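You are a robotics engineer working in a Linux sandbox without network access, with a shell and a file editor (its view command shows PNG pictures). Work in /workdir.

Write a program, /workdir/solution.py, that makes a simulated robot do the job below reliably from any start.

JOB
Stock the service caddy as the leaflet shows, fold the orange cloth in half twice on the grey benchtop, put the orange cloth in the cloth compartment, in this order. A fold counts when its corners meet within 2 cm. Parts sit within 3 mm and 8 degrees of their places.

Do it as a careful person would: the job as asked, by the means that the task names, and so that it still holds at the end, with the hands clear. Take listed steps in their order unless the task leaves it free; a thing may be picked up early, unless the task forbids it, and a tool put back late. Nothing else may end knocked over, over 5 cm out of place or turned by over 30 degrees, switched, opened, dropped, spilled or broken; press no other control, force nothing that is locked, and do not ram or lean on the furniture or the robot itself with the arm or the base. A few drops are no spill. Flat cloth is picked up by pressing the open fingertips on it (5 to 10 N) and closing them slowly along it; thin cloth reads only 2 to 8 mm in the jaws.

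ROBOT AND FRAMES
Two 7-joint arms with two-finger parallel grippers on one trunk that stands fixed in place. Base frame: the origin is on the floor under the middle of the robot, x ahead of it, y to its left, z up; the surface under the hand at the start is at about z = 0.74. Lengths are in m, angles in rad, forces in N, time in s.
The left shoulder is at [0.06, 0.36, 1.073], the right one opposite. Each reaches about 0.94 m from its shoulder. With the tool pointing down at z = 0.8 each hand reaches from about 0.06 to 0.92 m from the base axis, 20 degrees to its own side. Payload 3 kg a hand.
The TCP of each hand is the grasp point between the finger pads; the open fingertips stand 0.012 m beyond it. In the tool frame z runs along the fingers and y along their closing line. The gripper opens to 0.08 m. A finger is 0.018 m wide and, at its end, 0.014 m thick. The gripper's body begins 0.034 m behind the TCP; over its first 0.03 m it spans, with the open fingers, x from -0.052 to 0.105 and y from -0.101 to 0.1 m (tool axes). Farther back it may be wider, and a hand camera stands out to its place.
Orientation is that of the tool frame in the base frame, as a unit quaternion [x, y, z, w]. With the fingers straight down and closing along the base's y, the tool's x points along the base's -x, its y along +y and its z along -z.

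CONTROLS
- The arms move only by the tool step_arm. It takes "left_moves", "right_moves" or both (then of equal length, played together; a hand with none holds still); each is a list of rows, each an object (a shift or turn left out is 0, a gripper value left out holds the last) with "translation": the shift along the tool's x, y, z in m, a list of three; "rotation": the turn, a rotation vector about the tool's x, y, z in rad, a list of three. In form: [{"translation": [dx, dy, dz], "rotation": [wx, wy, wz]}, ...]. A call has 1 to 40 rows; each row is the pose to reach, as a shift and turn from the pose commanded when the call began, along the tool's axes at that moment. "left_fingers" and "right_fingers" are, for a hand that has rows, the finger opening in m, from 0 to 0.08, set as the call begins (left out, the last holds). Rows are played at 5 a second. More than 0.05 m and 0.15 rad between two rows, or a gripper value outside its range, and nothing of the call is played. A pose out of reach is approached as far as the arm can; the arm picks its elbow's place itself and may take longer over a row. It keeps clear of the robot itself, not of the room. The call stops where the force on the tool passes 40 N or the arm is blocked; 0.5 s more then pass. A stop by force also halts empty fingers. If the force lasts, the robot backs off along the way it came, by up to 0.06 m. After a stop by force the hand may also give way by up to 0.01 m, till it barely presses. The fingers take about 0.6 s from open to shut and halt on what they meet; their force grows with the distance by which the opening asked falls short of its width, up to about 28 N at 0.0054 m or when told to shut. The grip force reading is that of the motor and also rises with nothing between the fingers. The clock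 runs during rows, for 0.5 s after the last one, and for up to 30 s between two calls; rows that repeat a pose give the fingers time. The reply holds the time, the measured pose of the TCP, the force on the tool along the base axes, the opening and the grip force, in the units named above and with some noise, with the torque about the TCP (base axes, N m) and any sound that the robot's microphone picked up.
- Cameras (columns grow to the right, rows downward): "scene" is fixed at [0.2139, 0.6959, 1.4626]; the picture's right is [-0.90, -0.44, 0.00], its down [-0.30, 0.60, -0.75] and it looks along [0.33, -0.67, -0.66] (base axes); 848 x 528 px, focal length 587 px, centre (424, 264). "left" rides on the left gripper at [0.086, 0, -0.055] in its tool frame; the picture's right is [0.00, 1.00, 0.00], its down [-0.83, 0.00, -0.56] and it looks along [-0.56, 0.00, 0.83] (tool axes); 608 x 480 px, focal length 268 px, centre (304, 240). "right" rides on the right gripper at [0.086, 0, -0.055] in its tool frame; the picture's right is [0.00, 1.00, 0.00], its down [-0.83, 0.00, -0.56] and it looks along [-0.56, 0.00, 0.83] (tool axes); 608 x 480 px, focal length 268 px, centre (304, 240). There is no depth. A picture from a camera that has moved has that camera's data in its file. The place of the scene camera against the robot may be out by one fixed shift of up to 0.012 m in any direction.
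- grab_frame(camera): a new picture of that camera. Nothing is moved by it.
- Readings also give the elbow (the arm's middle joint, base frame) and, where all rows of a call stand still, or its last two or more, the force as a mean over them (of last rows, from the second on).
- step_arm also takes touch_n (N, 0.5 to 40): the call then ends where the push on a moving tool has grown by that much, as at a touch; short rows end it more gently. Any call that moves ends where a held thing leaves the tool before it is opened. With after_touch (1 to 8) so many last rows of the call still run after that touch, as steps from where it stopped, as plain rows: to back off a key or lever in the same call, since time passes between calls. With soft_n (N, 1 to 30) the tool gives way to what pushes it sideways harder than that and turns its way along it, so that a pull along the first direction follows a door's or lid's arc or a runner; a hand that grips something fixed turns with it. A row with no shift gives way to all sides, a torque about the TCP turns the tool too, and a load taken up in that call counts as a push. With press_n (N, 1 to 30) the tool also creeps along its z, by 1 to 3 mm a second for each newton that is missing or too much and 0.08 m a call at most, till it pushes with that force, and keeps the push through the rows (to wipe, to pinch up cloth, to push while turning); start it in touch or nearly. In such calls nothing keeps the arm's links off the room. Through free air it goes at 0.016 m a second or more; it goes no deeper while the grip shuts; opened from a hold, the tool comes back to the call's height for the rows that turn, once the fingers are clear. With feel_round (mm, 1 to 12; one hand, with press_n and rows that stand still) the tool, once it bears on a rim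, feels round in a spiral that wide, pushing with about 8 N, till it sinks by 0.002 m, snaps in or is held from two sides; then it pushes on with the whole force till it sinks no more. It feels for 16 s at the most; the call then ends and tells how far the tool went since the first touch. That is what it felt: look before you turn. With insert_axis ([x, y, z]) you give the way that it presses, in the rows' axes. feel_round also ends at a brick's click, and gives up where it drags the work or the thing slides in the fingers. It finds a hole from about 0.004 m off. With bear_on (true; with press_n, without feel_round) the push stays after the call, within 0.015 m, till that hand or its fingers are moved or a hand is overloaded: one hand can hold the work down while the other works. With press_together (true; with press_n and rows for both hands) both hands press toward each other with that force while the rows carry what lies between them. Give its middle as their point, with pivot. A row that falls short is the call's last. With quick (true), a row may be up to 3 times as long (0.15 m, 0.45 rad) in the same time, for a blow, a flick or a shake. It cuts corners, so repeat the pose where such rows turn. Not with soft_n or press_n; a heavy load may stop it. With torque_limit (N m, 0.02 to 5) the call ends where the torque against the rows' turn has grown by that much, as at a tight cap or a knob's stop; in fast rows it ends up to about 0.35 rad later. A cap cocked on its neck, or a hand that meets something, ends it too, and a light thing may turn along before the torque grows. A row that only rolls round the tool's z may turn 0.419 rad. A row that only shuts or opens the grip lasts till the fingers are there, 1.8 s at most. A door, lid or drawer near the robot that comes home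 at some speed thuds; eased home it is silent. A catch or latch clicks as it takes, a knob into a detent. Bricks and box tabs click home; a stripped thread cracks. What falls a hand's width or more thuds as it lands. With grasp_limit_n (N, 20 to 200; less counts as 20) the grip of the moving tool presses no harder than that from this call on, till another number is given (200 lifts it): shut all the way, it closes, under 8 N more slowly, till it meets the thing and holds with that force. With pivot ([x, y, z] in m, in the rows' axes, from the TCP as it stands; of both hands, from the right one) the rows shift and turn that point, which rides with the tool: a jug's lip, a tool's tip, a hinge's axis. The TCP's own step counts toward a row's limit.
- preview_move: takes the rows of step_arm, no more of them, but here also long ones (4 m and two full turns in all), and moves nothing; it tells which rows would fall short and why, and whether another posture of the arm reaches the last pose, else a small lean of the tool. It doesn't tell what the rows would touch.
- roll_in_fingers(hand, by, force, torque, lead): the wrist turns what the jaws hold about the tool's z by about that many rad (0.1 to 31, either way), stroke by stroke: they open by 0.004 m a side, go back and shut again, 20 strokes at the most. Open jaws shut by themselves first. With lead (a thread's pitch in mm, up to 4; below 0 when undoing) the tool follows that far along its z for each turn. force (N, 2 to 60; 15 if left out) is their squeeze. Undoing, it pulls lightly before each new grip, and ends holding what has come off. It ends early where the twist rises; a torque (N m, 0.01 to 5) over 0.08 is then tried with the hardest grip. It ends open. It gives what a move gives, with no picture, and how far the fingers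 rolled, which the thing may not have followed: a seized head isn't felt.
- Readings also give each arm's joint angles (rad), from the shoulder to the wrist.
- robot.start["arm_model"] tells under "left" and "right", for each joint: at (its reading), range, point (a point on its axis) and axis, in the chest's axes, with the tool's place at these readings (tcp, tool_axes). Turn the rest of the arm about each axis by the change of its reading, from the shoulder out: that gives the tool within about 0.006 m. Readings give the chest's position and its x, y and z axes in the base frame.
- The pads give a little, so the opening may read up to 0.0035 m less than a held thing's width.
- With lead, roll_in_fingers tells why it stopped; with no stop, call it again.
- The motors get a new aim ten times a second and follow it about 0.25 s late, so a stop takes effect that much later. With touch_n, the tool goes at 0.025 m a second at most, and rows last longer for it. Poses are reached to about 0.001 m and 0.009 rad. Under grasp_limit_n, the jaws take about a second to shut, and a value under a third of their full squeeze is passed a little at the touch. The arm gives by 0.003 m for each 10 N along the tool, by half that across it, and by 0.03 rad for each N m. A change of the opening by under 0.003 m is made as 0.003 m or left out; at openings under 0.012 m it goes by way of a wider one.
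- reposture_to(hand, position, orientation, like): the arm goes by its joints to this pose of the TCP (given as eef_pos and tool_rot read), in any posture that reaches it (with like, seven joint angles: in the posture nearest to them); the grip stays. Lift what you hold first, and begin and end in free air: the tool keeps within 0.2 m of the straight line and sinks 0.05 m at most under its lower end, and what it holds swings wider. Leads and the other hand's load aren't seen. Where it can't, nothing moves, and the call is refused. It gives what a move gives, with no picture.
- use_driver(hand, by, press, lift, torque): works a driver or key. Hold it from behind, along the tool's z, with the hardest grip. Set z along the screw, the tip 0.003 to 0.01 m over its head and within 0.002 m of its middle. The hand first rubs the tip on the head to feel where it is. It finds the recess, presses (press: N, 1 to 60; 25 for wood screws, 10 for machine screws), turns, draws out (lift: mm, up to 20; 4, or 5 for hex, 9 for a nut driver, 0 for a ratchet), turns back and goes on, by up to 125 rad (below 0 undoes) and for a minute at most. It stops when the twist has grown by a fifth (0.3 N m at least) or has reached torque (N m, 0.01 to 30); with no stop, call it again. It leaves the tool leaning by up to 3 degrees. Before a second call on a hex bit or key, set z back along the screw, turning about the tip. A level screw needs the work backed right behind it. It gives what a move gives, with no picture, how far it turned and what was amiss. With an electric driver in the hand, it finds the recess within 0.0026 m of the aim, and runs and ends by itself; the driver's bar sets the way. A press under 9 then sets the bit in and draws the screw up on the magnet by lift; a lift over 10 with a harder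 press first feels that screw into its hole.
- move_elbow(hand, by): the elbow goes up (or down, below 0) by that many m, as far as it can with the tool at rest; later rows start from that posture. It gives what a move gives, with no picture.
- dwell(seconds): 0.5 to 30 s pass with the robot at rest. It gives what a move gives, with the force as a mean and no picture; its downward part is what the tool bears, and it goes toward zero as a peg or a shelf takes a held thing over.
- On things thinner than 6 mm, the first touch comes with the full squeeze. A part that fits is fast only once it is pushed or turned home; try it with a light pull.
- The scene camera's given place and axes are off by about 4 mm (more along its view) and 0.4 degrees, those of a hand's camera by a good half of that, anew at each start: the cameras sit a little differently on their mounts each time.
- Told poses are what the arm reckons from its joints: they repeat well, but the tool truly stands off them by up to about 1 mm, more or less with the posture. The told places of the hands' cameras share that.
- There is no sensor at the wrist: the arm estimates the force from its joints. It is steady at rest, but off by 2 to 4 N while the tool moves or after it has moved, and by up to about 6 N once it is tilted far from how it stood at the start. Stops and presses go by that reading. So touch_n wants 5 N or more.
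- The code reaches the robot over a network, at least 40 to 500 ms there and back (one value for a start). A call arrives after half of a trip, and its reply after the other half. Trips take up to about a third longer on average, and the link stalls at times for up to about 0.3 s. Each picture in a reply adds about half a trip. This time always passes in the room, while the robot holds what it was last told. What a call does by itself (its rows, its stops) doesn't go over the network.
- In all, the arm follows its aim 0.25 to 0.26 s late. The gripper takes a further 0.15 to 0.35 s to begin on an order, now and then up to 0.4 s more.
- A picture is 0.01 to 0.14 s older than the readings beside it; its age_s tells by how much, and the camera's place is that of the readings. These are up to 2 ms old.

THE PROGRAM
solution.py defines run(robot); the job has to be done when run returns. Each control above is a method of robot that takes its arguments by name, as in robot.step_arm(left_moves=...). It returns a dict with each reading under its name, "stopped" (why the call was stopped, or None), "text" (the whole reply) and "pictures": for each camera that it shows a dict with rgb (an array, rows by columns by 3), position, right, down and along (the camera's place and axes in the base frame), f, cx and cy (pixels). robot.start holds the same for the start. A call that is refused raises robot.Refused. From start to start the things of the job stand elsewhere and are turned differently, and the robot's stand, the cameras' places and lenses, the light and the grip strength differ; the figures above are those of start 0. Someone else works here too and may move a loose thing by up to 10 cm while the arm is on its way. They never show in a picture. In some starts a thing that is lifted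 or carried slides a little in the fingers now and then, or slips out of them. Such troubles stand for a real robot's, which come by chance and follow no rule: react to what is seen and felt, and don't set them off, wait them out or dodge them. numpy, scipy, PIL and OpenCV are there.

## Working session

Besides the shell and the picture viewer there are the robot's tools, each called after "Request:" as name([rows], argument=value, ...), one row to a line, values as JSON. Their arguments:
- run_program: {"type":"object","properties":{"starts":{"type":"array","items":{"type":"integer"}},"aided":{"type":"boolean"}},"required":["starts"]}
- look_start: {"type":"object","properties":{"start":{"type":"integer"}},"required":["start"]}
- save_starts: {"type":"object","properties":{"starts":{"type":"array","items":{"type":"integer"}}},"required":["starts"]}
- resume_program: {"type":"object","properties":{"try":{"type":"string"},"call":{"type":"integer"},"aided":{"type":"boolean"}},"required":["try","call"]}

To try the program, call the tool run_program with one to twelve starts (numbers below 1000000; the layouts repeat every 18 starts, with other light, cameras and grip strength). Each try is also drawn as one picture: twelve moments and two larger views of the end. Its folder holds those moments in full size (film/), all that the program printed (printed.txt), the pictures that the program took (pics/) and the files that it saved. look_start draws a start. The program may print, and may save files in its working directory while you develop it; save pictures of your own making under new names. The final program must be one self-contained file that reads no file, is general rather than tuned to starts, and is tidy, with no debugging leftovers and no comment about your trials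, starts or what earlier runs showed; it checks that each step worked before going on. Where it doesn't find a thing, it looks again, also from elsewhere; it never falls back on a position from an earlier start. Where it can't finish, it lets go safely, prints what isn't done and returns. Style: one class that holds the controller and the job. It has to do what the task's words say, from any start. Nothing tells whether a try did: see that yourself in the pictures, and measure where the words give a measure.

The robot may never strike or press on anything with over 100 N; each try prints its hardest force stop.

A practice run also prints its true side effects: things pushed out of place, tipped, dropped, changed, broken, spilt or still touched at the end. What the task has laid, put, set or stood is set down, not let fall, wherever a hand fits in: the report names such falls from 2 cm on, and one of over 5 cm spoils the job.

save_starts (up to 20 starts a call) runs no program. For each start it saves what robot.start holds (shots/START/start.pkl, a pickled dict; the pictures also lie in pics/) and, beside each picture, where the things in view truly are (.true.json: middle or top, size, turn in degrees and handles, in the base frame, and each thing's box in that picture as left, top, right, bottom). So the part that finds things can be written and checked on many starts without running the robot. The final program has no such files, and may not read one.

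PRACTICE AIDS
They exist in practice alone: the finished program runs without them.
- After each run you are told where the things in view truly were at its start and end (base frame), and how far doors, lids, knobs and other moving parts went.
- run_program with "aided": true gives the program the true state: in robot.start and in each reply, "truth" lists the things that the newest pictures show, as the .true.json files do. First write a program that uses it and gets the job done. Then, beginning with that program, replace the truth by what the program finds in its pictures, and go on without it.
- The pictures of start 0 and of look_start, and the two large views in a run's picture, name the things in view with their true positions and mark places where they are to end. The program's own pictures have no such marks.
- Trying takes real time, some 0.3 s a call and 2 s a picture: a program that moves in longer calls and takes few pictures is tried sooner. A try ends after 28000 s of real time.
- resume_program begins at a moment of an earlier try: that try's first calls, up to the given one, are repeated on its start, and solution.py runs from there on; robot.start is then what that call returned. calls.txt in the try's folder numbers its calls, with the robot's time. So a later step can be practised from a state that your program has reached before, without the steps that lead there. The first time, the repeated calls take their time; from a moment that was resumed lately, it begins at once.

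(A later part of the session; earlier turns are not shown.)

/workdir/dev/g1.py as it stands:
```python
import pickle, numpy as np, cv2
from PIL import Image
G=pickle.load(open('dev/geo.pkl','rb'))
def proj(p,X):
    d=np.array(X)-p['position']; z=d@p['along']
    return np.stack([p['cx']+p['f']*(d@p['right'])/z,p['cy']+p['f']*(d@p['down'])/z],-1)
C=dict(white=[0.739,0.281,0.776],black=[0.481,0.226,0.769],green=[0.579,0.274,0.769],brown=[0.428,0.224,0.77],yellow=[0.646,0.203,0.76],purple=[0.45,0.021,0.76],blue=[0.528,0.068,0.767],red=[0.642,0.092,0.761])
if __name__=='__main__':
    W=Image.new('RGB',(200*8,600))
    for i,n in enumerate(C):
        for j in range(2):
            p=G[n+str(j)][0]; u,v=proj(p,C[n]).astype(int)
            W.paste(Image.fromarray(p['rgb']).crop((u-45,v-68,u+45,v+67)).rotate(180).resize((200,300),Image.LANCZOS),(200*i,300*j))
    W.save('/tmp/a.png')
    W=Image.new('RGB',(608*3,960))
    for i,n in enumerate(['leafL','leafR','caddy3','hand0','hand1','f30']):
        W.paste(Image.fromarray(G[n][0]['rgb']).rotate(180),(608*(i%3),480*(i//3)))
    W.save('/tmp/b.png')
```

View /tmp/a.png

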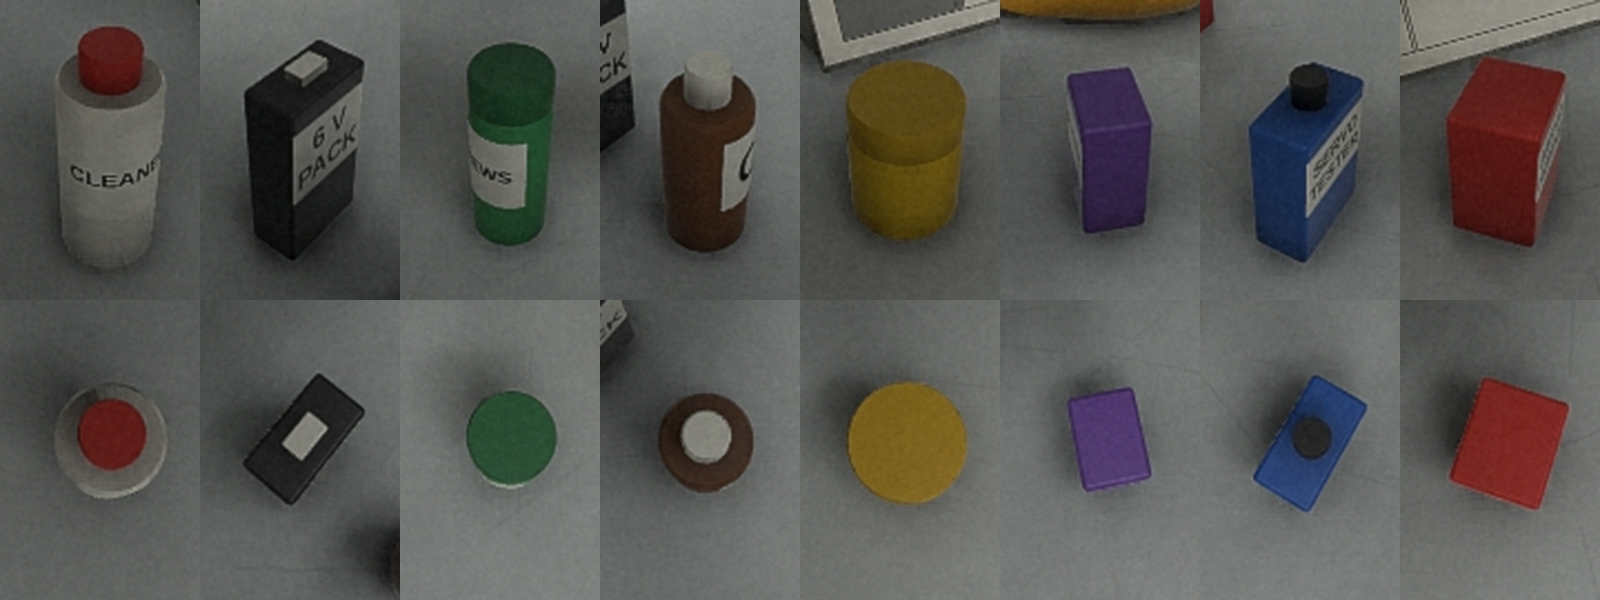

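View /tmp/b.png

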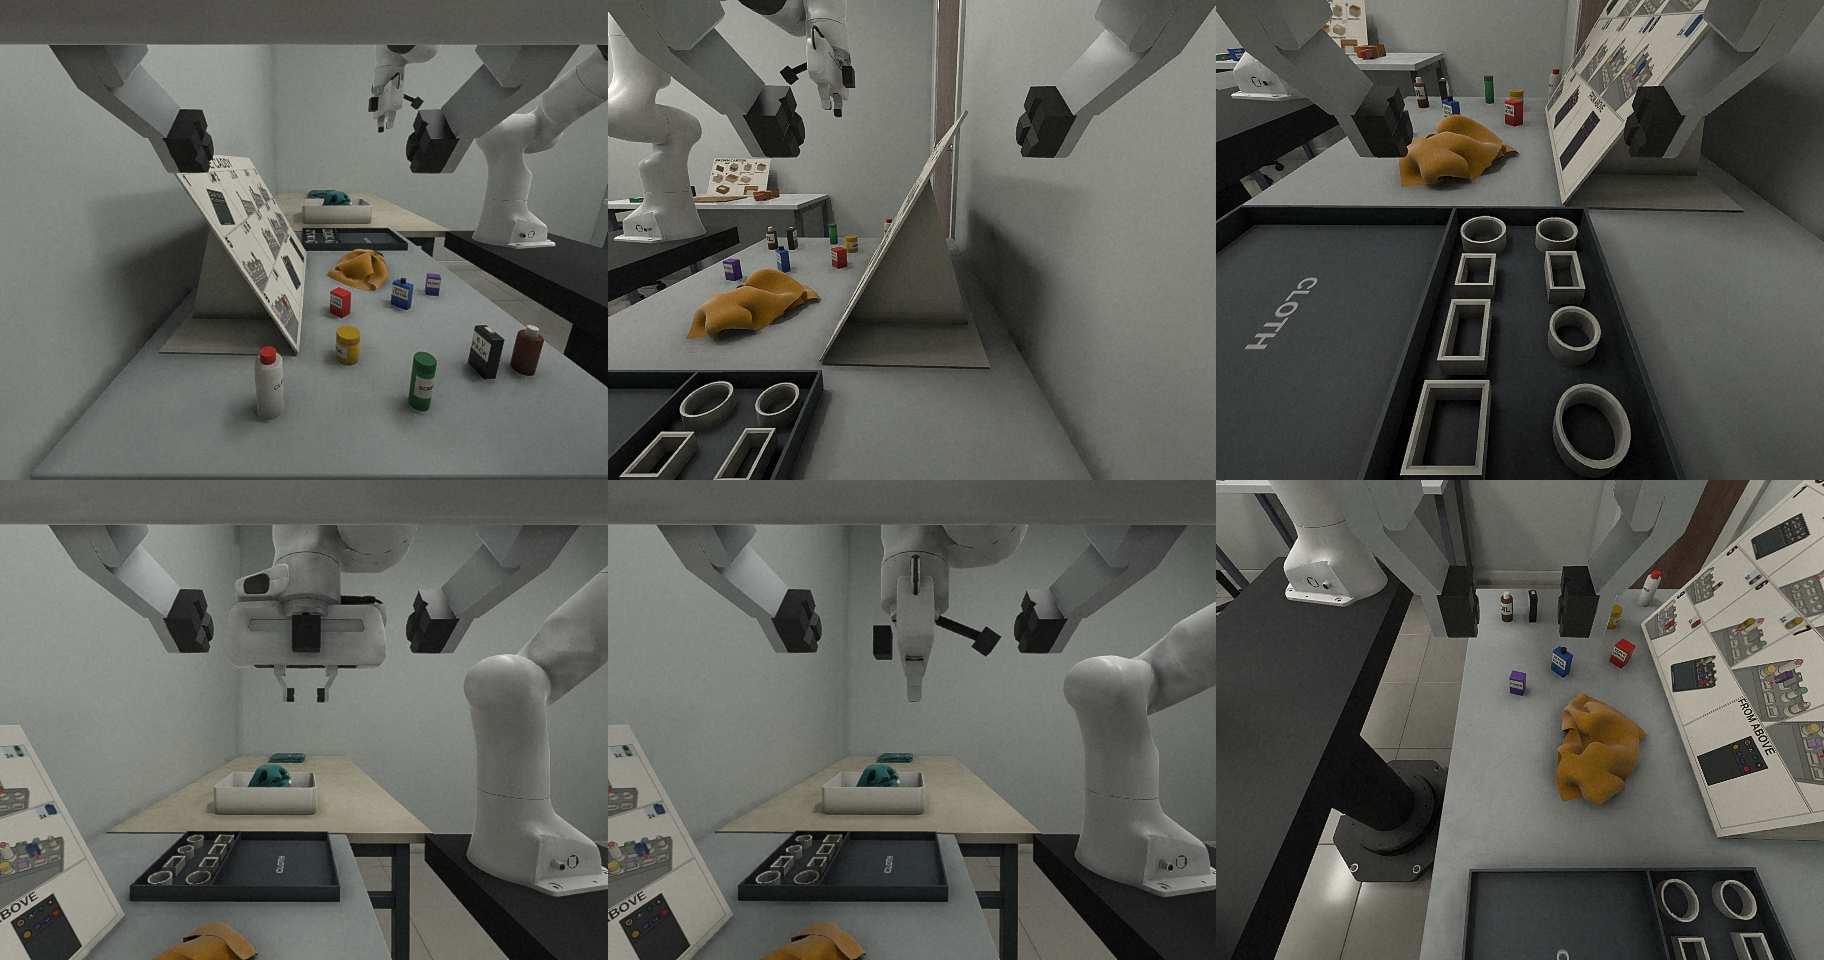

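```bash
cd /workdir; cat > dev/g2.py <<'EOF'
import pickle, numpy as np, cv2
from PIL import Image
from g1 import *
from scipy.optimize import least_squares
from scipy.spatial.transform import Rotation as Rot
from scipy.ndimage import map_coordinates, gaussian_filter
views=[G[f'caddy{i}'][0] for i in range(7)]
def cam(p,c):
    R=np.stack([p['right'],p['down'],p['along']],1)
    R2=R@Rot.from_rotvec(c[3:6]).as_matrix()
    return dict(position=p['position']+R@c[:3],right=R2[:,0],down=R2[:,1],along=R2[:,2],f=p['f']*(1+c[6]),cx=p['cx']-0.5,cy=p['cy']-0.5)
# x,y,hx,hy,z  (relative to caddy centre)
S=np.array([[.127,.068,.0178,.0178,.022],[.127,.0225,.012,.019,.022],[.127,-.0225,.015,.015,.022],[.127,-.068,.0163,.0163,.022],
 [.067,.068,.0193,.0193,.018],[.067,.0225,.013,.016,.018],[.067,-.0225,.0125,.02,.018],[.067,-.068,.016,.018,.018]])
rnd=[1,0,1,1,1,0,0,0]
O=np.array([0.555,-0.353,0.74])
def pts(S,w):
    P=[];N=[];K=[]
    for k,(s,r) in enumerate(zip(S,rnd)):
      for sg,d in ((1,0),(-1,w)):
        if r:
            a=np.arange(32)*np.pi/16; n=np.stack([np.cos(a),np.sin(a),0*a],1); P.append(O+[s[0],s[1],s[4]]+n*(s[2]-d)); N.append(n*sg)
        else:
            t=np.linspace(-.7,.7,8)
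            for n in ([1,0,0],[-1,0,0],[0,1,0],[0,-1,0]):
                n=np.array(n);h=np.array([s[2]-d,s[3]-d,0]); e=np.array([n[1],n[0],0])
                P.append(O+[s[0],s[1],s[4]]+n*h+t[:,None]*e*h); N.append(np.tile(n*sg,(8,1)))
    t=np.linspace(-.9,.9,40)
    for n in ([1,0,0],[-1,0,0],[0,1,0],[0,-1,0]):
        n=np.array(n);h=np.array([.158,.1,0]); e=np.array([n[1],n[0],0])
        P.append(O+[0,0,.024]+n*h+t[:,None]*e*h); N.append(np.tile(-n,(40,1)))
    return np.concatenate(P),np.concatenate(N).astype(float)
def unpack(x): return x[:7],x[7:47].reshape(8,5),x[47]
x=np.concatenate([np.zeros(7),S.ravel(),[.002]])
gs=[np.sqrt(gaussian_filter(v['rgb'].astype(float).mean(2),.6)) for v in views]
for rng in (10,7,5,3,2,2,1.5):
    c,S,w=unpack(x); obs=[]
    P,N=pts(S,w)
    for v,g in zip(views,gs):
        p=cam(v,c); u=proj(p,P); T=np.cross(N,[0,0,1]); tt=proj(p,P+T*1e-4)-u; n=np.stack([-tt[:,1],tt[:,0]],1); n/=np.linalg.norm(n,axis=1)[:,None]
        n*=np.sign(((proj(p,P+N*1e-4)-u)*n).sum(1))[:,None]
        s=np.arange(-rng,rng+.01,.125); q=u[:,None]+n[:,None]*s[None,:,None]
        f=lambda q: map_coordinates(g,[q[...,1],q[...,0]],order=3,mode='nearest')
        gr=f(q-n[:,None]*.5)-f(q+n[:,None]*.5); k=gr.argmax(1)
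        ok=(gr.max(1)>.4)&(k>0)&(k<len(s)-1)&(u[:,0]>3)&(u[:,0]<604)&(u[:,1]>3)&(u[:,1]<310)
        far=((P-p['position'])*N).sum(1)<0
        ok[-160:]&=far[-160:]
        obs.append((ok,q[np.arange(len(k)),k],n))
    def res(x):
        c,S,w=unpack(x); P,N=pts(S,w)
        return np.concatenate([((proj(cam(v,c),P)-q)*n).sum(1)[ok] for v,(ok,q,n) in zip(views,obs)]+[[c[6]*3000]])
    r=least_squares(res,x,loss='cauchy',f_scale=rng/4,x_scale=1e-3,max_nfev=15); x=r.x
    print(rng,len(r.fun),np.median(abs(r.fun)))
np.set_printoptions(precision=2,suppress=True)
c,S,w=unpack(x); print(c*1000); print(S*1000,w*1000)
print([np.median(abs(((proj(cam(v,c),pts(S,w)[0])-q)*n).sum(1)[ok])) for v,(ok,q,n) in zip(views,obs)])
ims=[]
for i in (1,2,3,5):
    v=views[i]; im=cv2.resize(v['rgb'],None,fx=3,fy=3,interpolation=cv2.INTER_CUBIC); u=proj(cam(v,c),pts(S,w)[0])
    for a in u: cv2.circle(im,tuple(((a+.5)*3).astype(int).tolist()),1,(255,0,0),-1)
    m=((u[:512].mean(0))*3).astype(int); ims.append(Image.fromarray(im).crop((m[0]-450,m[1]-300,m[0]+450,m[1]+300)))
W=Image.new('RGB',(1800,1200))
for i,m in enumerate(ims): W.paste(m,(900*(i%2),600*(i//2)))
W.resize((1500,1000)).save('/tmp/a.png')
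EOF
python3 dev/g2.py
```

```text
10 4012 0.6076024564033644
7 4122 0.48705561542019893
5 4083 0.4490756424224108
3 4017 0.401115482087355
2 3770 0.32668195049906595
2 3850 0.3224701342750771
1.5 3809 0.28551646959200955
[-0.29 -0.93  3.86 -2.41 -2.83 -3.94 -3.81]
[[ 1.28e+02  7.02e+01  1.79e+01  2.24e+13  1.99e+01]
 [ 1.28e+02  2.28e+01  1.19e+01  1.89e+01  2.05e+01]
 [ 1.28e+02 -2.45e+01  1.48e+01  3.61e+13  2.06e+01]
 [ 1.29e+02 -7.18e+01  1.63e+01  3.58e+13  2.07e+01]
 [ 6.54e+01  6.99e+01  1.93e+01 -5.09e+13  2.06e+01]
 [ 6.56e+01  2.25e+01  1.30e+01  1.60e+01  1.94e+01]
 [ 6.59e+01 -2.49e+01  1.25e+01  2.01e+01  1.97e+01]
 [ 6.63e+01 -7.22e+01  1.60e+01  1.80e+01  2.05e+01]] 3.4762761408858984
[np.float64(0.2247928548651443), np.float64(0.3540350880907479), np.float64(0.4359983764779123), np.float64(0.3989119795469025), np.float64(0.2685821093183562), np.float64(0.22503683598513474), np.float64(0.24891764351344356)]
```

View /tmp/a.png

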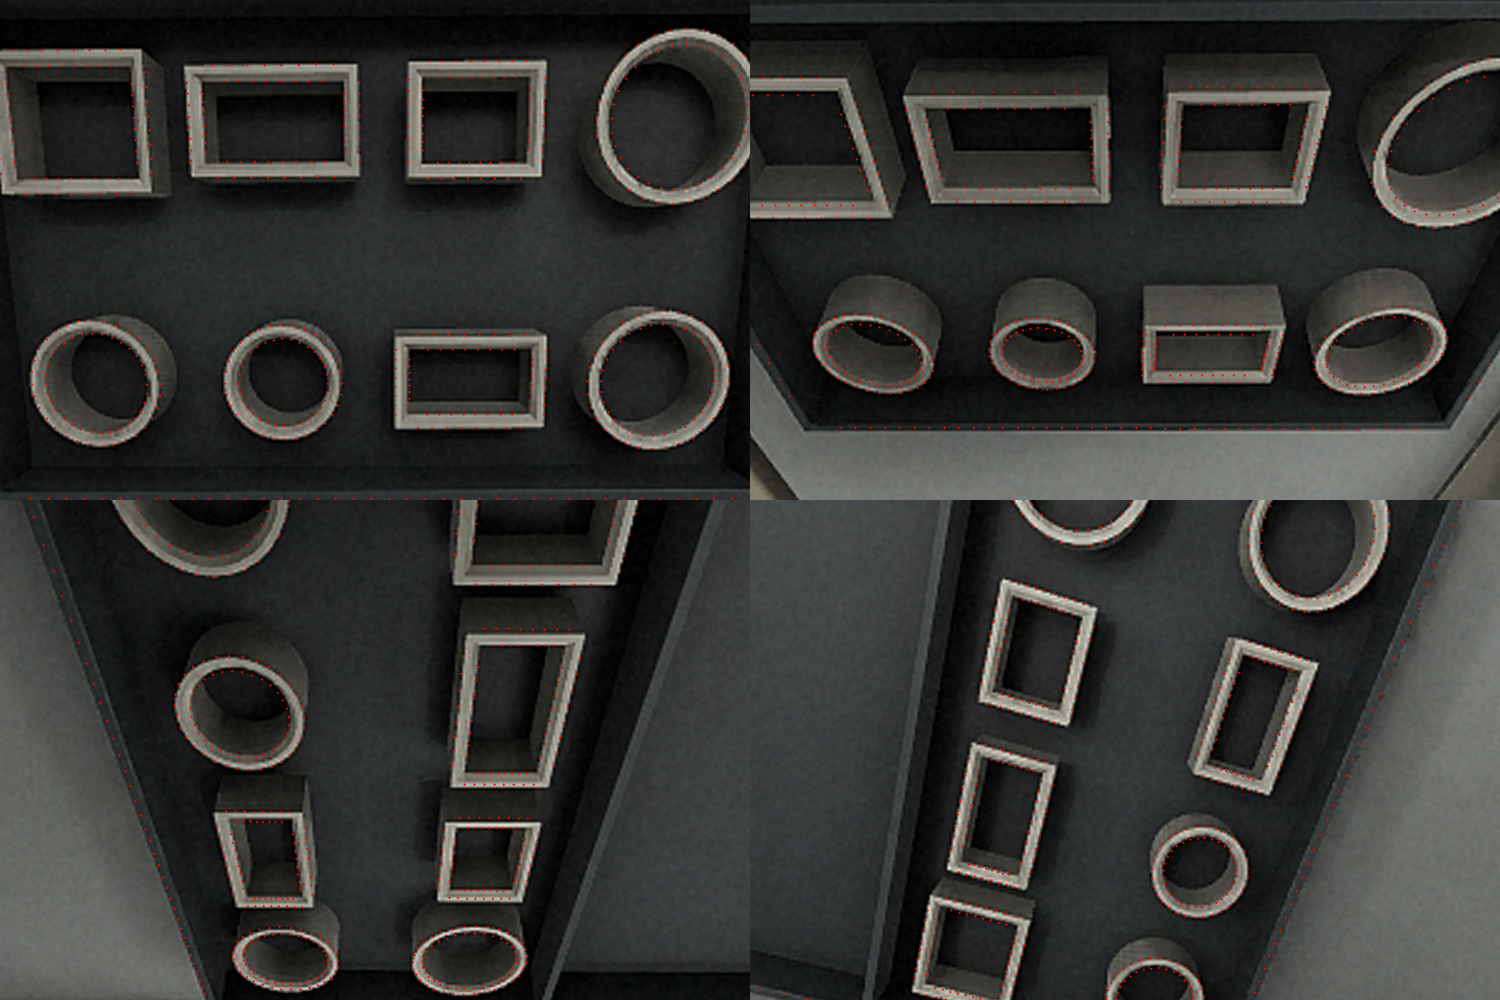

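```bash
cd /workdir; python3 - <<'EOF'
s=open('dev/g2.py').read()
s=s.replace("for sg,d in ((1,0),(-1,w)):","for sg,d in ((1,0),):")
s=s.replace("h=np.array([.158,.1,0])","h=np.array([.158+w[0],.1+w[1],0])").replace("P.append(O+[0,0,.024]+n*h","P.append(O+[w[2],w[3],.024+w[4]]+n*h")
s=s.replace("x[47]","x[47:]").replace("S.ravel(),[.002]]","S.ravel(),np.zeros(5)]")
s=s.replace("[[c[6]*3000]]","[[c[6]*300],(S[:,3]-S[:,2])*np.array(rnd)*100]").replace("(10,7,5,3,2,2,1.5)","(10,7,5,5,5,4,3,2,2,1.5)").replace("u[:512]","u[:256]")
open('dev/g2.py','w').write(s)
EOF
python3 dev/g2.py | tail -12
cat > dev/g3.py <<'EOF'
from g1 import *
# side-rectified views of parts: plane through part axis facing the camera, 10 px/mm... grid every 10mm
W=Image.new('RGB',(220*8,440))
from scipy.ndimage import map_coordinates
def rect(p,o,a,b,w,h,res):
    i,j=np.meshgrid(np.arange(w),np.arange(h)); X=o+i[...,None]*a*res+j[...,None]*b*res
    u=proj(p,X).astype(np.float32)-.5
    return cv2.remap(p['rgb'],u[...,0],u[...,1],cv2.INTER_CUBIC)
p,c,R,w=G['hand0']
a=rect(p,c+[0.12,0,0.25],np.array([-1,0,0]),np.array([0,0,-1]),720,810,1/3000)
p,c,R,w=G['hand1']
b=rect(p,c+[0.12,0,0.25],np.array([-1,0,0]),np.array([0,0,-1]),720,810,1/3000)
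im=np.hstack([a,b])
for k in range(0,1440,30): im[::5,k]=(255,255,0) if k%360 else (255,0,0)
for k in range(0,810,30): im[k,::5]=(255,255,0) if k!=750 else (255,0,0)
Image.fromarray(im).save('/tmp/b.png')
EOF
python3 dev/g3.py
```

```text
2 2301 0.13345684472941088
1.5 2336 0.13012049745469345
[-0.35 -1.14  4.67 -1.19 -3.3   0.55  4.82]
[[128.01  69.38  17.56  17.56  20.51]
 [128.07  22.46  11.75  18.74  20.65]
 [127.99 -24.31  14.51  14.51  20.81]
 [128.03 -71.15  15.99  15.99  20.87]
 [ 66.09  69.32  19.07  19.07  20.67]
 [ 66.15  22.46  12.75  15.72  20.73]
 [ 66.2  -24.32  12.24  19.68  20.85]
 [ 66.2  -71.2   15.77  17.66  20.95]] [-2.86 -3.09 -0.18 -0.97 -0.33]
[np.float64(0.13485534883000871), np.float64(0.259852130422607), np.float64(0.13314585692493755), np.float64(0.1379514595876733), np.float64(0.1198887425623601), np.float64(0.11340682656030118), np.float64(0.12693677196694225)]
```

View /tmp/b.png

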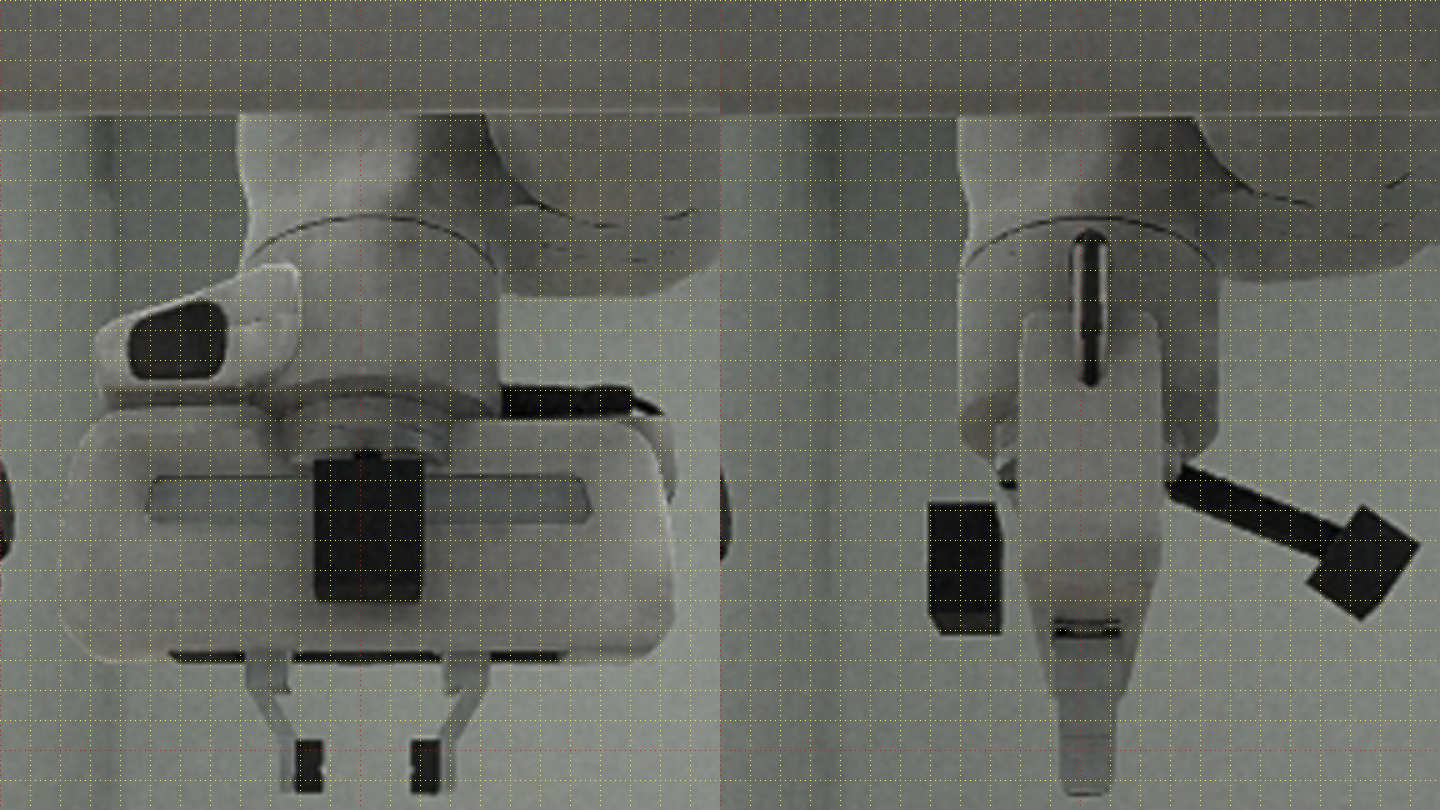

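```bash
cd /workdir
cat > dev/c1.py <<'EOF'
import pickle, json, numpy as np, cv2
from g1 import proj
np.set_printoptions(precision=2,suppress=True,linewidth=200)
S={}
for i in range(18):
    s=pickle.load(open(f'shots/{i}/start.pkl','rb'))
    for c in ('left','right'):
        p=s['pictures'][c]; T=json.load(open(f'shots/{i}/pics/000_{c}.true.json'))['things']
        im=cv2.GaussianBlur(p['rgb'].astype(np.float32),(0,0),.8)
        t=[t for t in T if 'bench' in t['name']]
        if not t: continue
        b=t[0]['top']; X=np.array([[b[0]+x,b[1]+y,.74] for x in np.arange(-.26,0,.01) for y in np.arange(-.15,.39,.01)])
        u=proj(p,X).astype(int); u=u[(u[:,0]>0)&(u[:,0]<607)&(u[:,1]>0)&(u[:,1]<300)]
        if len(u)<50: continue
        g=np.median(im[u[:,1],u[:,0]],0); S.setdefault('bench',[]).append(g)
        for t in T:
            n=t['name'].split()[0]
            if n=='orange':
                u=proj(p,t['centre']).astype(int)
                if not(8<u[0]<600 and 8<u[1]<300): continue
                col=np.median(im[u[1]-8:u[1]+8,u[0]-8:u[0]+8].reshape(-1,3),0)
            elif 'size' in t and t['size'][0]<.05:
                X=np.array(t['centre'])+[0,0,t['size'][2]/2]
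                if n in('black','brown','blue'): continue
                u=proj(p,X).astype(int)
                if not(3<u[0]<604 and 3<u[1]<300): continue
                col=im[u[1],u[0]]
            else: continue
            S.setdefault(n,[]).append(col/g)
for n,v in S.items():
    v=np.array(v,np.float32)
    if n=='bench': print(n,v.min(0),v.max(0)); continue
    h=cv2.cvtColor(v[None],cv2.COLOR_RGB2HSV)[0]; h[:,0]=(h[:,0]+30)%360-30
    print(n,len(v),np.percentile(h,[0,10,50,90,100],axis=0).T)
from g1 import G,C
for n in C:
  for j in '01':
    p=G[n+j][0]; u,v=proj(p,C[n]).astype(int); im=cv2.GaussianBlur(p['rgb'].astype(np.float32),(0,0),.8)
    g=np.median(im[v-70:v+70,u-70:u+70].reshape(-1,3),0)
    pts=[(u,v-18),(u,v+12)] if j=='0' else [(u,v-12)]
    print(n,j,[cv2.cvtColor((im[b,a]/g)[None,None],cv2.COLOR_RGB2HSV)[0,0] for a,b in pts],end=' ')
  print()
EOF
python3 dev/c1.py
```

```text
bench [106.18 103.52  81.36] [192.88 192.62 191.14]
white 12 [[1.82 1.99 2.18 2.67 3.39]
 [0.48 0.6  0.7  0.74 0.75]
 [0.94 1.05 1.18 1.28 1.3 ]]
green 14 [[135.91 136.33 137.93 139.93 141.24]
 [  0.35   0.36   0.48   0.52   0.56]
 [  0.5    0.58   0.65   0.76   0.78]]
yellow 15 [[42.72 44.14 45.67 46.93 47.94]
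 [ 0.61  0.73  0.78  0.82  0.88]
 [ 0.69  0.84  1.02  1.16  1.29]]
red 17 [[1.68 2.01 2.54 2.84 3.11]
 [0.62 0.68 0.73 0.78 0.8 ]
 [0.81 0.87 1.11 1.28 1.3 ]]
orange 26 [[29.8  33.22 36.88 39.04 44.21]
 [ 0.58  0.63  0.75  0.79  0.79]
 [ 0.49  0.74  1.02  1.18  1.2 ]]
purple 14 [[260.93 262.06 264.26 265.48 265.98]
 [  0.45   0.46   0.51   0.54   0.55]
 [  0.84   0.87   0.96   1.05   1.14]]
white 0 [array([50.13,  0.04,  1.25], dtype=float32), array([19.47,  0.08,  1.35], dtype=float32)] white 1 [array([37.98,  0.1 ,  0.96], dtype=float32)] 
black 0 [array([22.99,  0.07,  0.76], dtype=float32), array([148.98,   0.02,   0.43], dtype=float32)] black 1 [array([271.31,   0.03,   0.36], dtype=float32)] 
green 0 [array([23.5 ,  0.07,  1.21], dtype=float32), array([139.36,   0.57,   0.49], dtype=float32)] green 1 [array([137.73,   0.44,   0.66], dtype=float32)] 
brown 0 [array([18.81,  0.56,  0.53], dtype=float32), array([23.03,  0.56,  0.55], dtype=float32)] brown 1 [array([19.62,  0.46,  0.56], dtype=float32)] 
yellow 0 [array([49.15,  0.83,  1.12], dtype=float32), array([45.72,  0.71,  1.09], dtype=float32)] yellow 1 [array([44.63,  0.74,  1.13], dtype=float32)] 
purple 0 [array([266.19,   0.54,   0.78], dtype=float32), array([266.58,   0.48,   0.89], dtype=float32)] purple 1 [array([267.95,   0.47,   0.98], dtype=float32)] 
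blue 0 [array([218.64,   0.69,   0.9 ], dtype=float32), array([219.12,   0.72,   0.73], dtype=float32)] blue 1 [array([222.04,   0.62,   0.98], dtype=float32)] 
red 0 [array([3.39, 0.77, 0.87], dtype=float32), array([2.5 , 0.7 , 1.12], dtype=float32)] red 1 [array([3.31, 0.7 , 1.15], dtype=float32)] 
```

```bash
cd /workdir; mkdir -p src; cat > src/a_head.py <<'EOF'
"""Stock the service caddy, fold the orange cloth twice and lay it into the cloth compartment.

A tool pose is (x, y, z, yaw, pitch, roll) in the base frame. With all angles 0 the fingers
point down and close along y, and the hand camera is on the robot's side. A positive pitch
leans the fingertips away from the camera. The place of a thing is a 4 x 4 matrix.
"""
import itertools
import math
from types import SimpleNamespace as Bag

import cv2
import numpy as np
from scipy.optimize import least_squares
from scipy.spatial.transform import Rotation

HANDS = ("left", "right")
OTHER = {"left": "right", "right": "left"}
SIDE = {"left": 1.0, "right": -1.0}
SHOULDER = {"left": np.array([0.06, 0.36, 1.073]), "right": np.array([0.06, -0.36, 1.073])}
UP = np.array([0.0, 0.0, 1.0])
FINGERTIP = 0.012

BENCH_HEIGHT = 0.74
BENCH_SIZE = (0.565, 0.82)
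LEAFLET_WIDTH, LEAFLET_DEPTH = 0.42, 0.193
LEAFLET_FOOT, LEAFLET_TOP = (0.0, 0.003), (0.153, 0.265)  # (depth, height) of the sheet's edges
CADDY_SIZE = (0.316, 0.2, 0.024)
CADDY_FLOOR, SOCKET_RIM, SOCKET_WALL = 0.004, 0.0205, 0.0036
COMPARTMENT_MIDDLE, COMPARTMENT_SIZE = (-0.059, 0.0), 0.19

# Hue (degrees), its tolerance and the least saturation, with the benchtop taken as grey.
COLOURS = {
    "red": (2, 9, 0.40), "brown": (20, 8, 0.28), "orange": (34, 13, 0.33), "yellow": (47, 6, 0.45),
    "green": (138, 30, 0.22), "blue": (220, 18, 0.35), "purple": (265, 18, 0.26),
}


def solid(colour, size, bottom, top):
    """An upright prism: a cylinder for one size (diameter), a box for two."""
    if len(size) == 1:
        turn = np.linspace(0, 2 * math.pi, 24, endpoint=False)
        ring = np.c_[np.cos(turn), np.sin(turn)] * size[0] / 2
    else:
        ring = np.array([[1, 1], [-1, 1], [-1, -1], [1, -1]]) * np.array(size) / 2
    points = np.vstack([np.c_[ring, np.full(len(ring), z)] for z in (bottom, top)])
    return Bag(colour=colour, round=len(size) == 1, size=np.resize(size, 2), ring=ring,
               bottom=bottom, top=top, points=points)


def part(name, socket, hold, *solids):
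    """A part, its socket's place in the caddy and the height at which it is held."""
    widest = max(solids, key=lambda s: s.size[1])
    key = next(s for s in solids if s.colour != "white")
    return Bag(name=name, socket=socket, hold=hold, solids=solids, key=key, round=widest.round,
               size=widest.size, height=solids[-1].top, points=np.vstack([s.points for s in solids]))


# The leaflet's steps, in their order.
PARTS = (
    part("white cleaner bottle", (0.128, 0.0702), 0.050,
         solid("white", [0.028], 0, 0.060), solid("red", [0.016], 0.060, 0.072)),
    part("black battery pack", (0.128, 0.0234), 0.048,
         solid("black", [0.016, 0.030], 0, 0.056), solid("white", [0.007, 0.010], 0.056, 0.059)),
    part("green screw tube", (0.128, -0.0234), 0.046, solid("green", [0.0218], 0, 0.058)),
    part("brown oil bottle", (0.128, -0.0702), 0.043,
         solid("brown", [0.025], 0, 0.050), solid("white", [0.012], 0.050, 0.060)),
    part("yellow grease pot", (0.066, 0.0702), 0.036, solid("yellow", [0.0306], 0, 0.040)),
    part("purple fuse box", (0.066, 0.0234), 0.037, solid("purple", [0.018, 0.024], 0, 0.040)),
    part("blue servo tester", (0.066, -0.0234), 0.041,
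         solid("blue", [0.017, 0.032], 0, 0.046), solid("black", [0.010], 0.046, 0.054)),
    part("red horn box", (0.066, -0.0702), 0.037, solid("red", [0.024, 0.028], 0, 0.042)),
)
EOF
cat > src/b_geom.py <<'EOF'


# ---------------------------------------------------------------- geometry

def unit(v):
    return v / (np.linalg.norm(v, axis=-1, keepdims=True) + 1e-12)


def wrap(angle, around=0.0, period=2 * math.pi):
    return (angle - around + period / 2) % period - period / 2 + around


def heading(v):
    return math.atan2(v[1], v[0])


def place(origin, turn=(0, 0, 0)):
    """The matrix of a place, from its origin and a rotation vector or a yaw."""
    matrix = np.eye(4)
    matrix[:3, :3] = Rotation.from_rotvec(UP * turn if np.isscalar(turn) else turn).as_matrix()
    matrix[:3, 3] = origin
    return matrix


def carry(matrix, points):
    return np.asarray(points) @ matrix[:3, :3].T + matrix[:3, 3]


def tool_place(pose):
    matrix = place(pose[:3])
    matrix[:3, :3] = Rotation.from_euler("ZYX", [pose[3], -pose[4], pose[5]]).as_matrix() * [-1, 1, -1]
    return matrix


def tool_pose(hand, matrix):
    """The pose of a tool place, with the yaw taken within the wrist's range."""
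    yaw, pitch, roll = Rotation.from_matrix(matrix[:3, :3] * [-1, 1, -1]).as_euler("ZYX")
    middle = heading(matrix[:3, 3] - SHOULDER[hand]) - SIDE[hand] * math.pi / 4
    return np.r_[matrix[:3, 3], wrap(yaw, middle), -pitch, roll]


def pose_at(point, yaw=0.0, pitch=0.0, roll=0.0):
    return np.r_[point, yaw, pitch, roll]


def shifted(pose, by):
    return pose + np.r_[by, 0, 0, 0]


def backed(pose, distance):
    return shifted(pose, -distance * tool_place(pose)[:3, 2])


def viewing(point, distance, yaw=0.0, pitch=-0.3):
    """The tool pose whose camera has the point in the clear part of its picture."""
    axes = tool_place(pose_at((0, 0, 0), yaw, pitch))[:3, :3]
    camera = np.asarray(point) - distance * axes @ [-0.37, 0, 0.93]
    return pose_at(camera - axes @ [0.086, 0, -0.055], yaw, pitch)


def steps_between(a, b, step, turn=0.13):
    return max(1, math.ceil(max(np.linalg.norm(b[:3] - a[:3]) / step, np.linalg.norm(b[3:] - a[3:]) / turn)))


def lattice(*axes):
    return np.stack(np.meshgrid(*axes, indexing="ij"), -1).reshape(-1, len(axes))


def block(low, high, pitch):
    return lattice(*[np.linspace(a, b, math.ceil((b - a) / pitch) + 1) for a, b in zip(low, high)])


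def along_ring(ring, pitch):
    """Points along a closed polygon, and its direction at each."""
    points, directions = [], []
    for a, b in zip(ring, np.roll(ring, -1, 0)):
        count = max(1, round(np.linalg.norm(b - a) / pitch))
        share = (np.arange(count) + 1) / (count + 1)
        points.append(a + share[:, None] * (b - a))
        directions.append(np.tile(unit(b - a), (count, 1)))
    return np.vstack(points), np.vstack(directions)


def rectangle(size, z=0.0):
    return np.c_[np.array([[1, 1], [-1, 1], [-1, -1], [1, -1]]) * np.array(size[:2]) / 2, np.full(4, z)]


def solid_distance(shape, matrix, points):
    local = (points - matrix[:3, 3]) @ matrix[:3, :3]
    if shape.round:
        across = np.linalg.norm(local[:, :2], axis=1, keepdims=True) - shape.size[0] / 2
    else:
        across = np.abs(local[:, :2]) - shape.size / 2
    gaps = np.c_[across, np.maximum(local[:, 2] - shape.top, shape.bottom - local[:, 2])]
    return np.linalg.norm(np.maximum(gaps, 0), axis=1) + np.minimum(gaps.max(1), 0)


def leaflet_distance(matrix, points):
    """Distance from the leaflet with its stand, whose origin is the middle of its foot."""
    x, y, z = ((points - matrix[:3, 3]) @ matrix[:3, :3]).T
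    slope = unit(np.subtract(LEAFLET_TOP, LEAFLET_FOOT))
    front = np.maximum(z * slope[0] - x * slope[1], -x)
    gaps = np.c_[np.maximum.reduce([front, z - LEAFLET_TOP[1], x - LEAFLET_DEPTH]), np.abs(y) - LEAFLET_WIDTH / 2]
    return np.linalg.norm(np.maximum(gaps, 0), axis=1) + np.minimum(gaps.max(1), 0)


# ---------------------------------------------------------------- the arm's shape

HAND_BODY = np.vstack([
    block((-0.013, -0.096, -0.034), (0.013, 0.096, -0.034), 0.012),
    block((-0.023, -0.102, -0.066), (0.023, 0.102, -0.066), 0.024),
    block((-0.023, -0.102, -0.115), (0.023, 0.102, -0.115), 0.046),
    block((-0.052, -0.017, -0.083), (-0.028, 0.017, -0.043), 0.024),
    block((0.072, -0.016, -0.083), (0.108, 0.016, -0.044), 0.024),
])
PAD = block((-0.009, 0, -0.005), (0.009, 0.0145, FINGERTIP), 0.009)
KNUCKLE = np.vstack([block((-0.010, 0.010, -0.012), (0.010, 0.020, -0.012), 0.01),
                     block((-0.011, 0.010, -0.034), (0.011, 0.027, -0.021), 0.013)])


def fingers(opening, shape):
    one = shape + [0, opening / 2, 0]
    return one, one * [1, -1, 1]


def arm_shape(hand, pose):
    """Whether the arm reaches the pose with its elbow up, and balls that cover its wrist."""
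    matrix = tool_place(pose)
    axis = matrix[:3, 2]
    flange = pose[:3] - 0.207 * axis
    outward = unit((flange - SHOULDER[hand]) * [1, 1, 0])
    hinge = np.cross(outward, UP)
    for _ in range(4):
        offset = unit(np.cross(hinge, axis))
        wrist = flange - 0.088 * offset
        span = wrist - SHOULDER[hand]
        length = np.linalg.norm(span)
        outward = unit(span * [1, 1, 0])
        corner = math.acos(np.clip((0.3928**2 + length**2 - 0.3266**2) / (2 * 0.3928 * length), -1, 1))
        slope = math.asin(span[2] / length) - corner - 0.212
        forearm = outward * math.cos(slope) + UP * math.sin(slope)
        bend = np.cross(axis, forearm)
        hinge = unit(bend + 0.3 * max(0.0, 1 - np.linalg.norm(bend) / 0.5) * np.cross(outward, UP))
        hinge *= math.copysign(1, hinge @ np.cross(outward, UP) + 0.3)
    flex = math.atan2(bend @ hinge, axis @ forearm)
    twist = -SIDE[hand] * wrap(pose[3] - heading(outward) + math.atan2(hinge @ matrix[:3, 0], -hinge @ matrix[:3, 1]), 0)
    twist = SIDE[hand] * (pose[3] - heading(outward)) + twist * 0
    sideways = abs(axis @ np.cross(outward, UP))
    reached = 0.215 < length < 0.695 and -3.4 < twist < 1.85 and (flex > 0.25 or flex > -0.4 and sideways < 0.08)
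    inner = wrist + SIDE[hand] * 0.075 * hinge
    balls = [(pose[:3] - 0.14 * axis, 0.055), (flange, 0.06), (flange - 0.05 * axis, 0.055), (wrist, 0.065),
             (inner, 0.06), (inner - 0.1 * forearm, 0.06), (wrist - 0.22 * forearm, 0.075)]
    return reached, np.array([np.r_[centre, radius] for centre, radius in balls])
EOF
python3 - <<'EOF'
s=open('/workdir/src/b_geom.py').read()
s=s.replace("""    twist = -SIDE[hand] * wrap(pose[3] - heading(outward) + math.atan2(hinge @ matrix[:3, 0], -hinge @ matrix[:3, 1]), 0)
    twist = SIDE[hand] * (pose[3] - heading(outward)) + twist * 0
""","""    twist = wrap(math.atan2(hinge @ matrix[:3, 0], -hinge @ matrix[:3, 1]), pose[3] - heading(outward))
    twist *= SIDE[hand]
""")
open('/workdir/src/b_geom.py','w').write(s)
EOF
cat > src/c_see.py <<'EOF'


# ---------------------------------------------------------------- pictures

def project(camera, focal, points):
    local = (points - camera[:3, 3]) @ camera[:3, :3]
    return local[..., :2] / np.maximum(local[..., 2:], 0.01) * focal[0] + focal[1:]


def pixels(view, points):
    return project(view.camera, view.focal, np.asarray(points))


def ground(view, spots, z):
    """Where the lines of sight through these pixels meet the level z."""
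    flat = (np.asarray(spots, float) - view.focal[1:]) / view.focal[0]
    rays = np.concatenate([flat, np.ones_like(flat[..., :1])], -1) @ view.camera[:3, :3].T
    return view.camera[:3, 3] + rays * (z - view.camera[2, 3]) / np.minimum(rays[..., 2:], -1e-3)


def sample(image, spots):
    """Image values at the given pixels; NaN outside the picture."""
    flat = np.ascontiguousarray(spots, np.float32).reshape(-1, 2)
    grid = np.resize(flat, (len(flat) // 1024 + 1, 1024, 2))
    values = cv2.remap(image, grid, None, cv2.INTER_LINEAR, borderValue=(np.nan,) * 4)
    return values.reshape(-1, *image.shape[2:])[:len(flat)].reshape(spots.shape[:-1] + image.shape[2:])


def mean_seen(values, least=0.4):
    """The mean over the last axis without NaN; NaN where too few values are left."""
    seen = np.isfinite(values)
    mean = np.where(seen, values, 0).sum(-1) / np.maximum(seen.sum(-1), 1)
    return np.where(seen.sum(-1) > least * values.shape[-1], mean, np.nan)


def cover(view, points, margin=2):
    """A mask of the pixels that the convex hull of the points takes up."""
    mask = np.zeros(view.rgb.shape[:2], np.uint8)
    hull = cv2.convexHull(np.clip(pixels(view, points), -5000, 5000).round().astype(np.int32))
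    cv2.fillConvexPoly(mask, hull, 1)
    cv2.polylines(mask, [hull], True, 1, 2 * margin + 1)
    return mask > 0


def without(view, bodies):
    """The view with the pixels blanked that these convex bodies hide."""
    rgb = view.rgb.copy()
    for points in bodies:
        rgb[cover(view, points)] = np.nan
    return Bag(**{**vars(view), "rgb": rgb, "maps": {}})


def ramp(values, low, high):
    return np.clip((values - low) / (high - low), 0, 1)


def likeness(view, colour):
    """For each pixel, from 0 to 1, how well it has the named colour."""
    if colour not in view.maps:
        hue, saturation, value = cv2.split(cv2.cvtColor(np.nan_to_num(view.rgb), cv2.COLOR_RGB2HSV))
        if colour == "black":
            fit = ramp(value, 0.66, 0.5) * ramp(saturation * value, 0.14, 0.08)
        elif colour == "white":
            fit = ramp(value, 0.75, 1.1) * ramp(saturation, 0.3, 0.15)
        else:
            middle, tolerance, least = COLOURS[colour]
            fit = ramp(np.abs(wrap(hue, middle, 360) - middle), 1.25 * tolerance, 0.75 * tolerance)
            fit *= ramp(saturation, 0.75 * least, 1.25 * least) * ramp(value, 0.08, 0.16)
        view.maps[colour] = np.where(np.isnan(view.rgb[..., 0]), np.nan, fit).astype(np.float32)
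    return view.maps[colour]


def silhouette(view, matrix, shape, pitch):
    """Points on the outline of a convex solid in a view, and the outline's direction there."""
    spots = pixels(view, carry(matrix, shape.points)).astype(np.float32)
    return along_ring(shape.points[cv2.convexHull(spots, returnPoints=False)[:, 0]], pitch)


def depth_inside(view, matrix, shape, points):
    """How many pixels inside a solid's outline the points of the same thing appear."""
    hull = cv2.convexHull(pixels(view, carry(matrix, shape.points)).astype(np.float32))
    return np.array([cv2.pointPolygonTest(hull, tuple(p), True) for p in pixels(view, carry(matrix, points)).tolist()])


def part_outline(thing, view, matrix):
    points, directions = silhouette(view, matrix, thing.solids[0], 0.002)
    if len(thing.solids) > 1:
        clear = depth_inside(view, matrix, thing.solids[1], points) < -1.5
        cap_points, cap_directions = silhouette(view, matrix, thing.solids[1], 0.002)
        points, directions = np.vstack([points[clear], cap_points]), np.vstack([directions[clear], cap_directions])
    return points, directions


def part_probes(thing, view, matrix):
    """Points that show the part's main colour, points around it that do not, and its cap."""
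    points, directions = silhouette(view, matrix, thing.key, 0.004)
    middle = thing.key.points.mean(0)
    sight = carry(np.linalg.inv(matrix), view.camera[:3, 3]) - middle
    outward = unit(np.cross(directions, sight))
    outward *= np.sign(((points - middle) * outward).sum(1, keepdims=True))
    inside = np.vstack([points - 0.002 * outward, (points[::2] + middle) / 2])
    cap = np.zeros((0, 3))
    if thing.solids[-1] is not thing.key:
        inside = inside[depth_inside(view, matrix, thing.solids[-1], inside) < -0.5]
        cap = UP[None] * thing.height
    return inside, points + 0.003 * outward, cap


def part_scores(thing, view, matrix, shifts):
    """How well a view shows the part at the given place, moved by each of the shifts."""
    def seen(points, colour):
        return mean_seen(sample(likeness(view, colour), pixels(view, carry(matrix, points) + shifts[:, None])))

    inside, outside, cap = part_probes(thing, view, matrix)
    score = seen(inside, thing.key.colour) - seen(outside, thing.key.colour)
    if len(cap):
        score *= 0.8 + 0.2 * np.nan_to_num(seen(cap, thing.solids[-1].colour), nan=0.5)
    return score


def socket_outline(*_):
    rims = [along_ring(np.c_[s.ring + p.socket, np.full(len(s.ring), SOCKET_RIM)], 0.004)
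            for p in PARTS for s in [solid("white", p.size[:2 - p.round] + 2 * SOCKET_WALL, 0, 0)]]
    return np.vstack([r[0] for r in rims]), np.vstack([r[1] for r in rims])


def leaflet_outline(*_):
    (x0, z0), (x1, z1), y = LEAFLET_FOOT, LEAFLET_TOP, LEAFLET_WIDTH / 2
    return along_ring(np.array([[x0, y, z0], [x0, -y, z0], [x1, -y, z1], [x1, y, z1]]), 0.008)


def bench_outline(*_):
    """The free edges of the benchtop: the near one and the left one."""
    points, directions = along_ring(rectangle(BENCH_SIZE), 0.01)
    free = (directions[:, 0] < -0.5) | (directions[:, 1] < -0.5)
    return points[free], directions[free]


def fit_edges(views, arrange, outline, spread, reaches, bright_inside=False):
    """Fit an outline to the edges in the views.

    arrange(state, view) gives the camera's place and the thing's place for a state, which
    is 0 at first and expected within spread. Returns the state and the share of the
    outline in sight that lies on an edge.
    """
    spread = np.asarray(spread, float)
    state, share = np.zeros(len(spread)), 0.0
    for reach in reaches:
        found, in_sight = [], 0
        for view in views:
            camera, matrix = arrange(state, view)
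            points, directions = outline(view, matrix)
            spots = project(camera, view.focal, carry(matrix, points))
            course = unit(project(camera, view.focal, carry(matrix, points + 1e-4 * directions)) - spots)
            normals = course[:, ::-1] * [-1, 1]
            offsets = np.arange(-reach - 0.75, reach + 0.8, 0.25)
            profile = np.sqrt(sample(view.rgb, spots[:, None] + normals[:, None] * offsets[:, None]))
            change = profile[:, :-6] - profile[:, 6:]
            strength = change.sum(2) / math.sqrt(3) if bright_inside else np.linalg.norm(change, axis=2)
            offsets = offsets[3:-3]
            clear = np.isfinite(strength).all(1)
            strength = np.nan_to_num(strength)
            peaks = (strength[:, 1:-1] >= strength[:, :-2]) & (strength[:, 1:-1] >= strength[:, 2:])
            merit = peaks * strength[:, 1:-1] * np.exp(-0.5 * (offsets[1:-1] / reach) ** 2)
            good = clear & (merit.max(1) > 0.035)
            edges = spots + normals * offsets[1:-1][merit.argmax(1), None]
            found.append((view, points[good], edges[good], normals[good]))
            in_sight += clear.sum()
        if in_sight < 12:
            return state, 0.0

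        def misses(scaled):
            gaps = []
            for view, points, edges, normals in found:
                camera, matrix = arrange(scaled * spread, view)
                gaps.append(((project(camera, view.focal, carry(matrix, points)) - edges) * normals).sum(1))
            return np.concatenate(gaps)

        def cost(scaled):
            gaps = misses(scaled)
            return np.r_[np.sign(gaps) * reach / 3 * np.sqrt(np.log1p((3 * gaps / reach) ** 2)), scaled]

        scaled = least_squares(cost, state / spread, max_nfev=12).x
        state, share = scaled * spread, (np.abs(misses(scaled)) < 1.0).sum() / in_sight
    return state, share


def refine(views, matrix, outline, spread, reaches, bright_inside=False, axes=None):
    """The place near the given one that fits best, and the share of its outline that is met.

    spread holds the expected shift and turn along and about the given axes (else the base's).
    """
    spread = np.asarray(spread, float)
    free = spread > 0
    pivot = place(matrix[:3, 3]) if axes is None else axes

    def moved(state):
        full = np.zeros(6)
        full[free] = state
        return pivot @ place(full[:3], full[3:]) @ np.linalg.inv(pivot) @ matrix

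    state, share = fit_edges(views, lambda s, view: (view.camera, moved(s)), outline, spread[free], reaches,
                             bright_inside)
    return moved(state), share


def sweep(views, feature, inside, outside, origins, yaws):
    """Among level places, the one where the feature is highest inside as against outside."""
    best, best_place = -np.inf, None
    images = [feature(view).astype(np.float32) for view in views]
    for yaw in yaws:
        turn = place((0, 0, 0), yaw)
        contrast = np.hstack([sample(image, pixels(view, carry(turn, inside) + origins[:, None]))
                              - sample(image, pixels(view, carry(turn, outside) + origins[:, None]))
                              for view, image in zip(views, images)])
        scores = np.nan_to_num(mean_seen(np.clip(contrast, -1, 1), 0.25), nan=-1)
        if scores.max() > best:
            best, best_place = scores.max(), place(origins[scores.argmax()], yaw)
    return best_place, best
EOF
```

```text
(no output)
```

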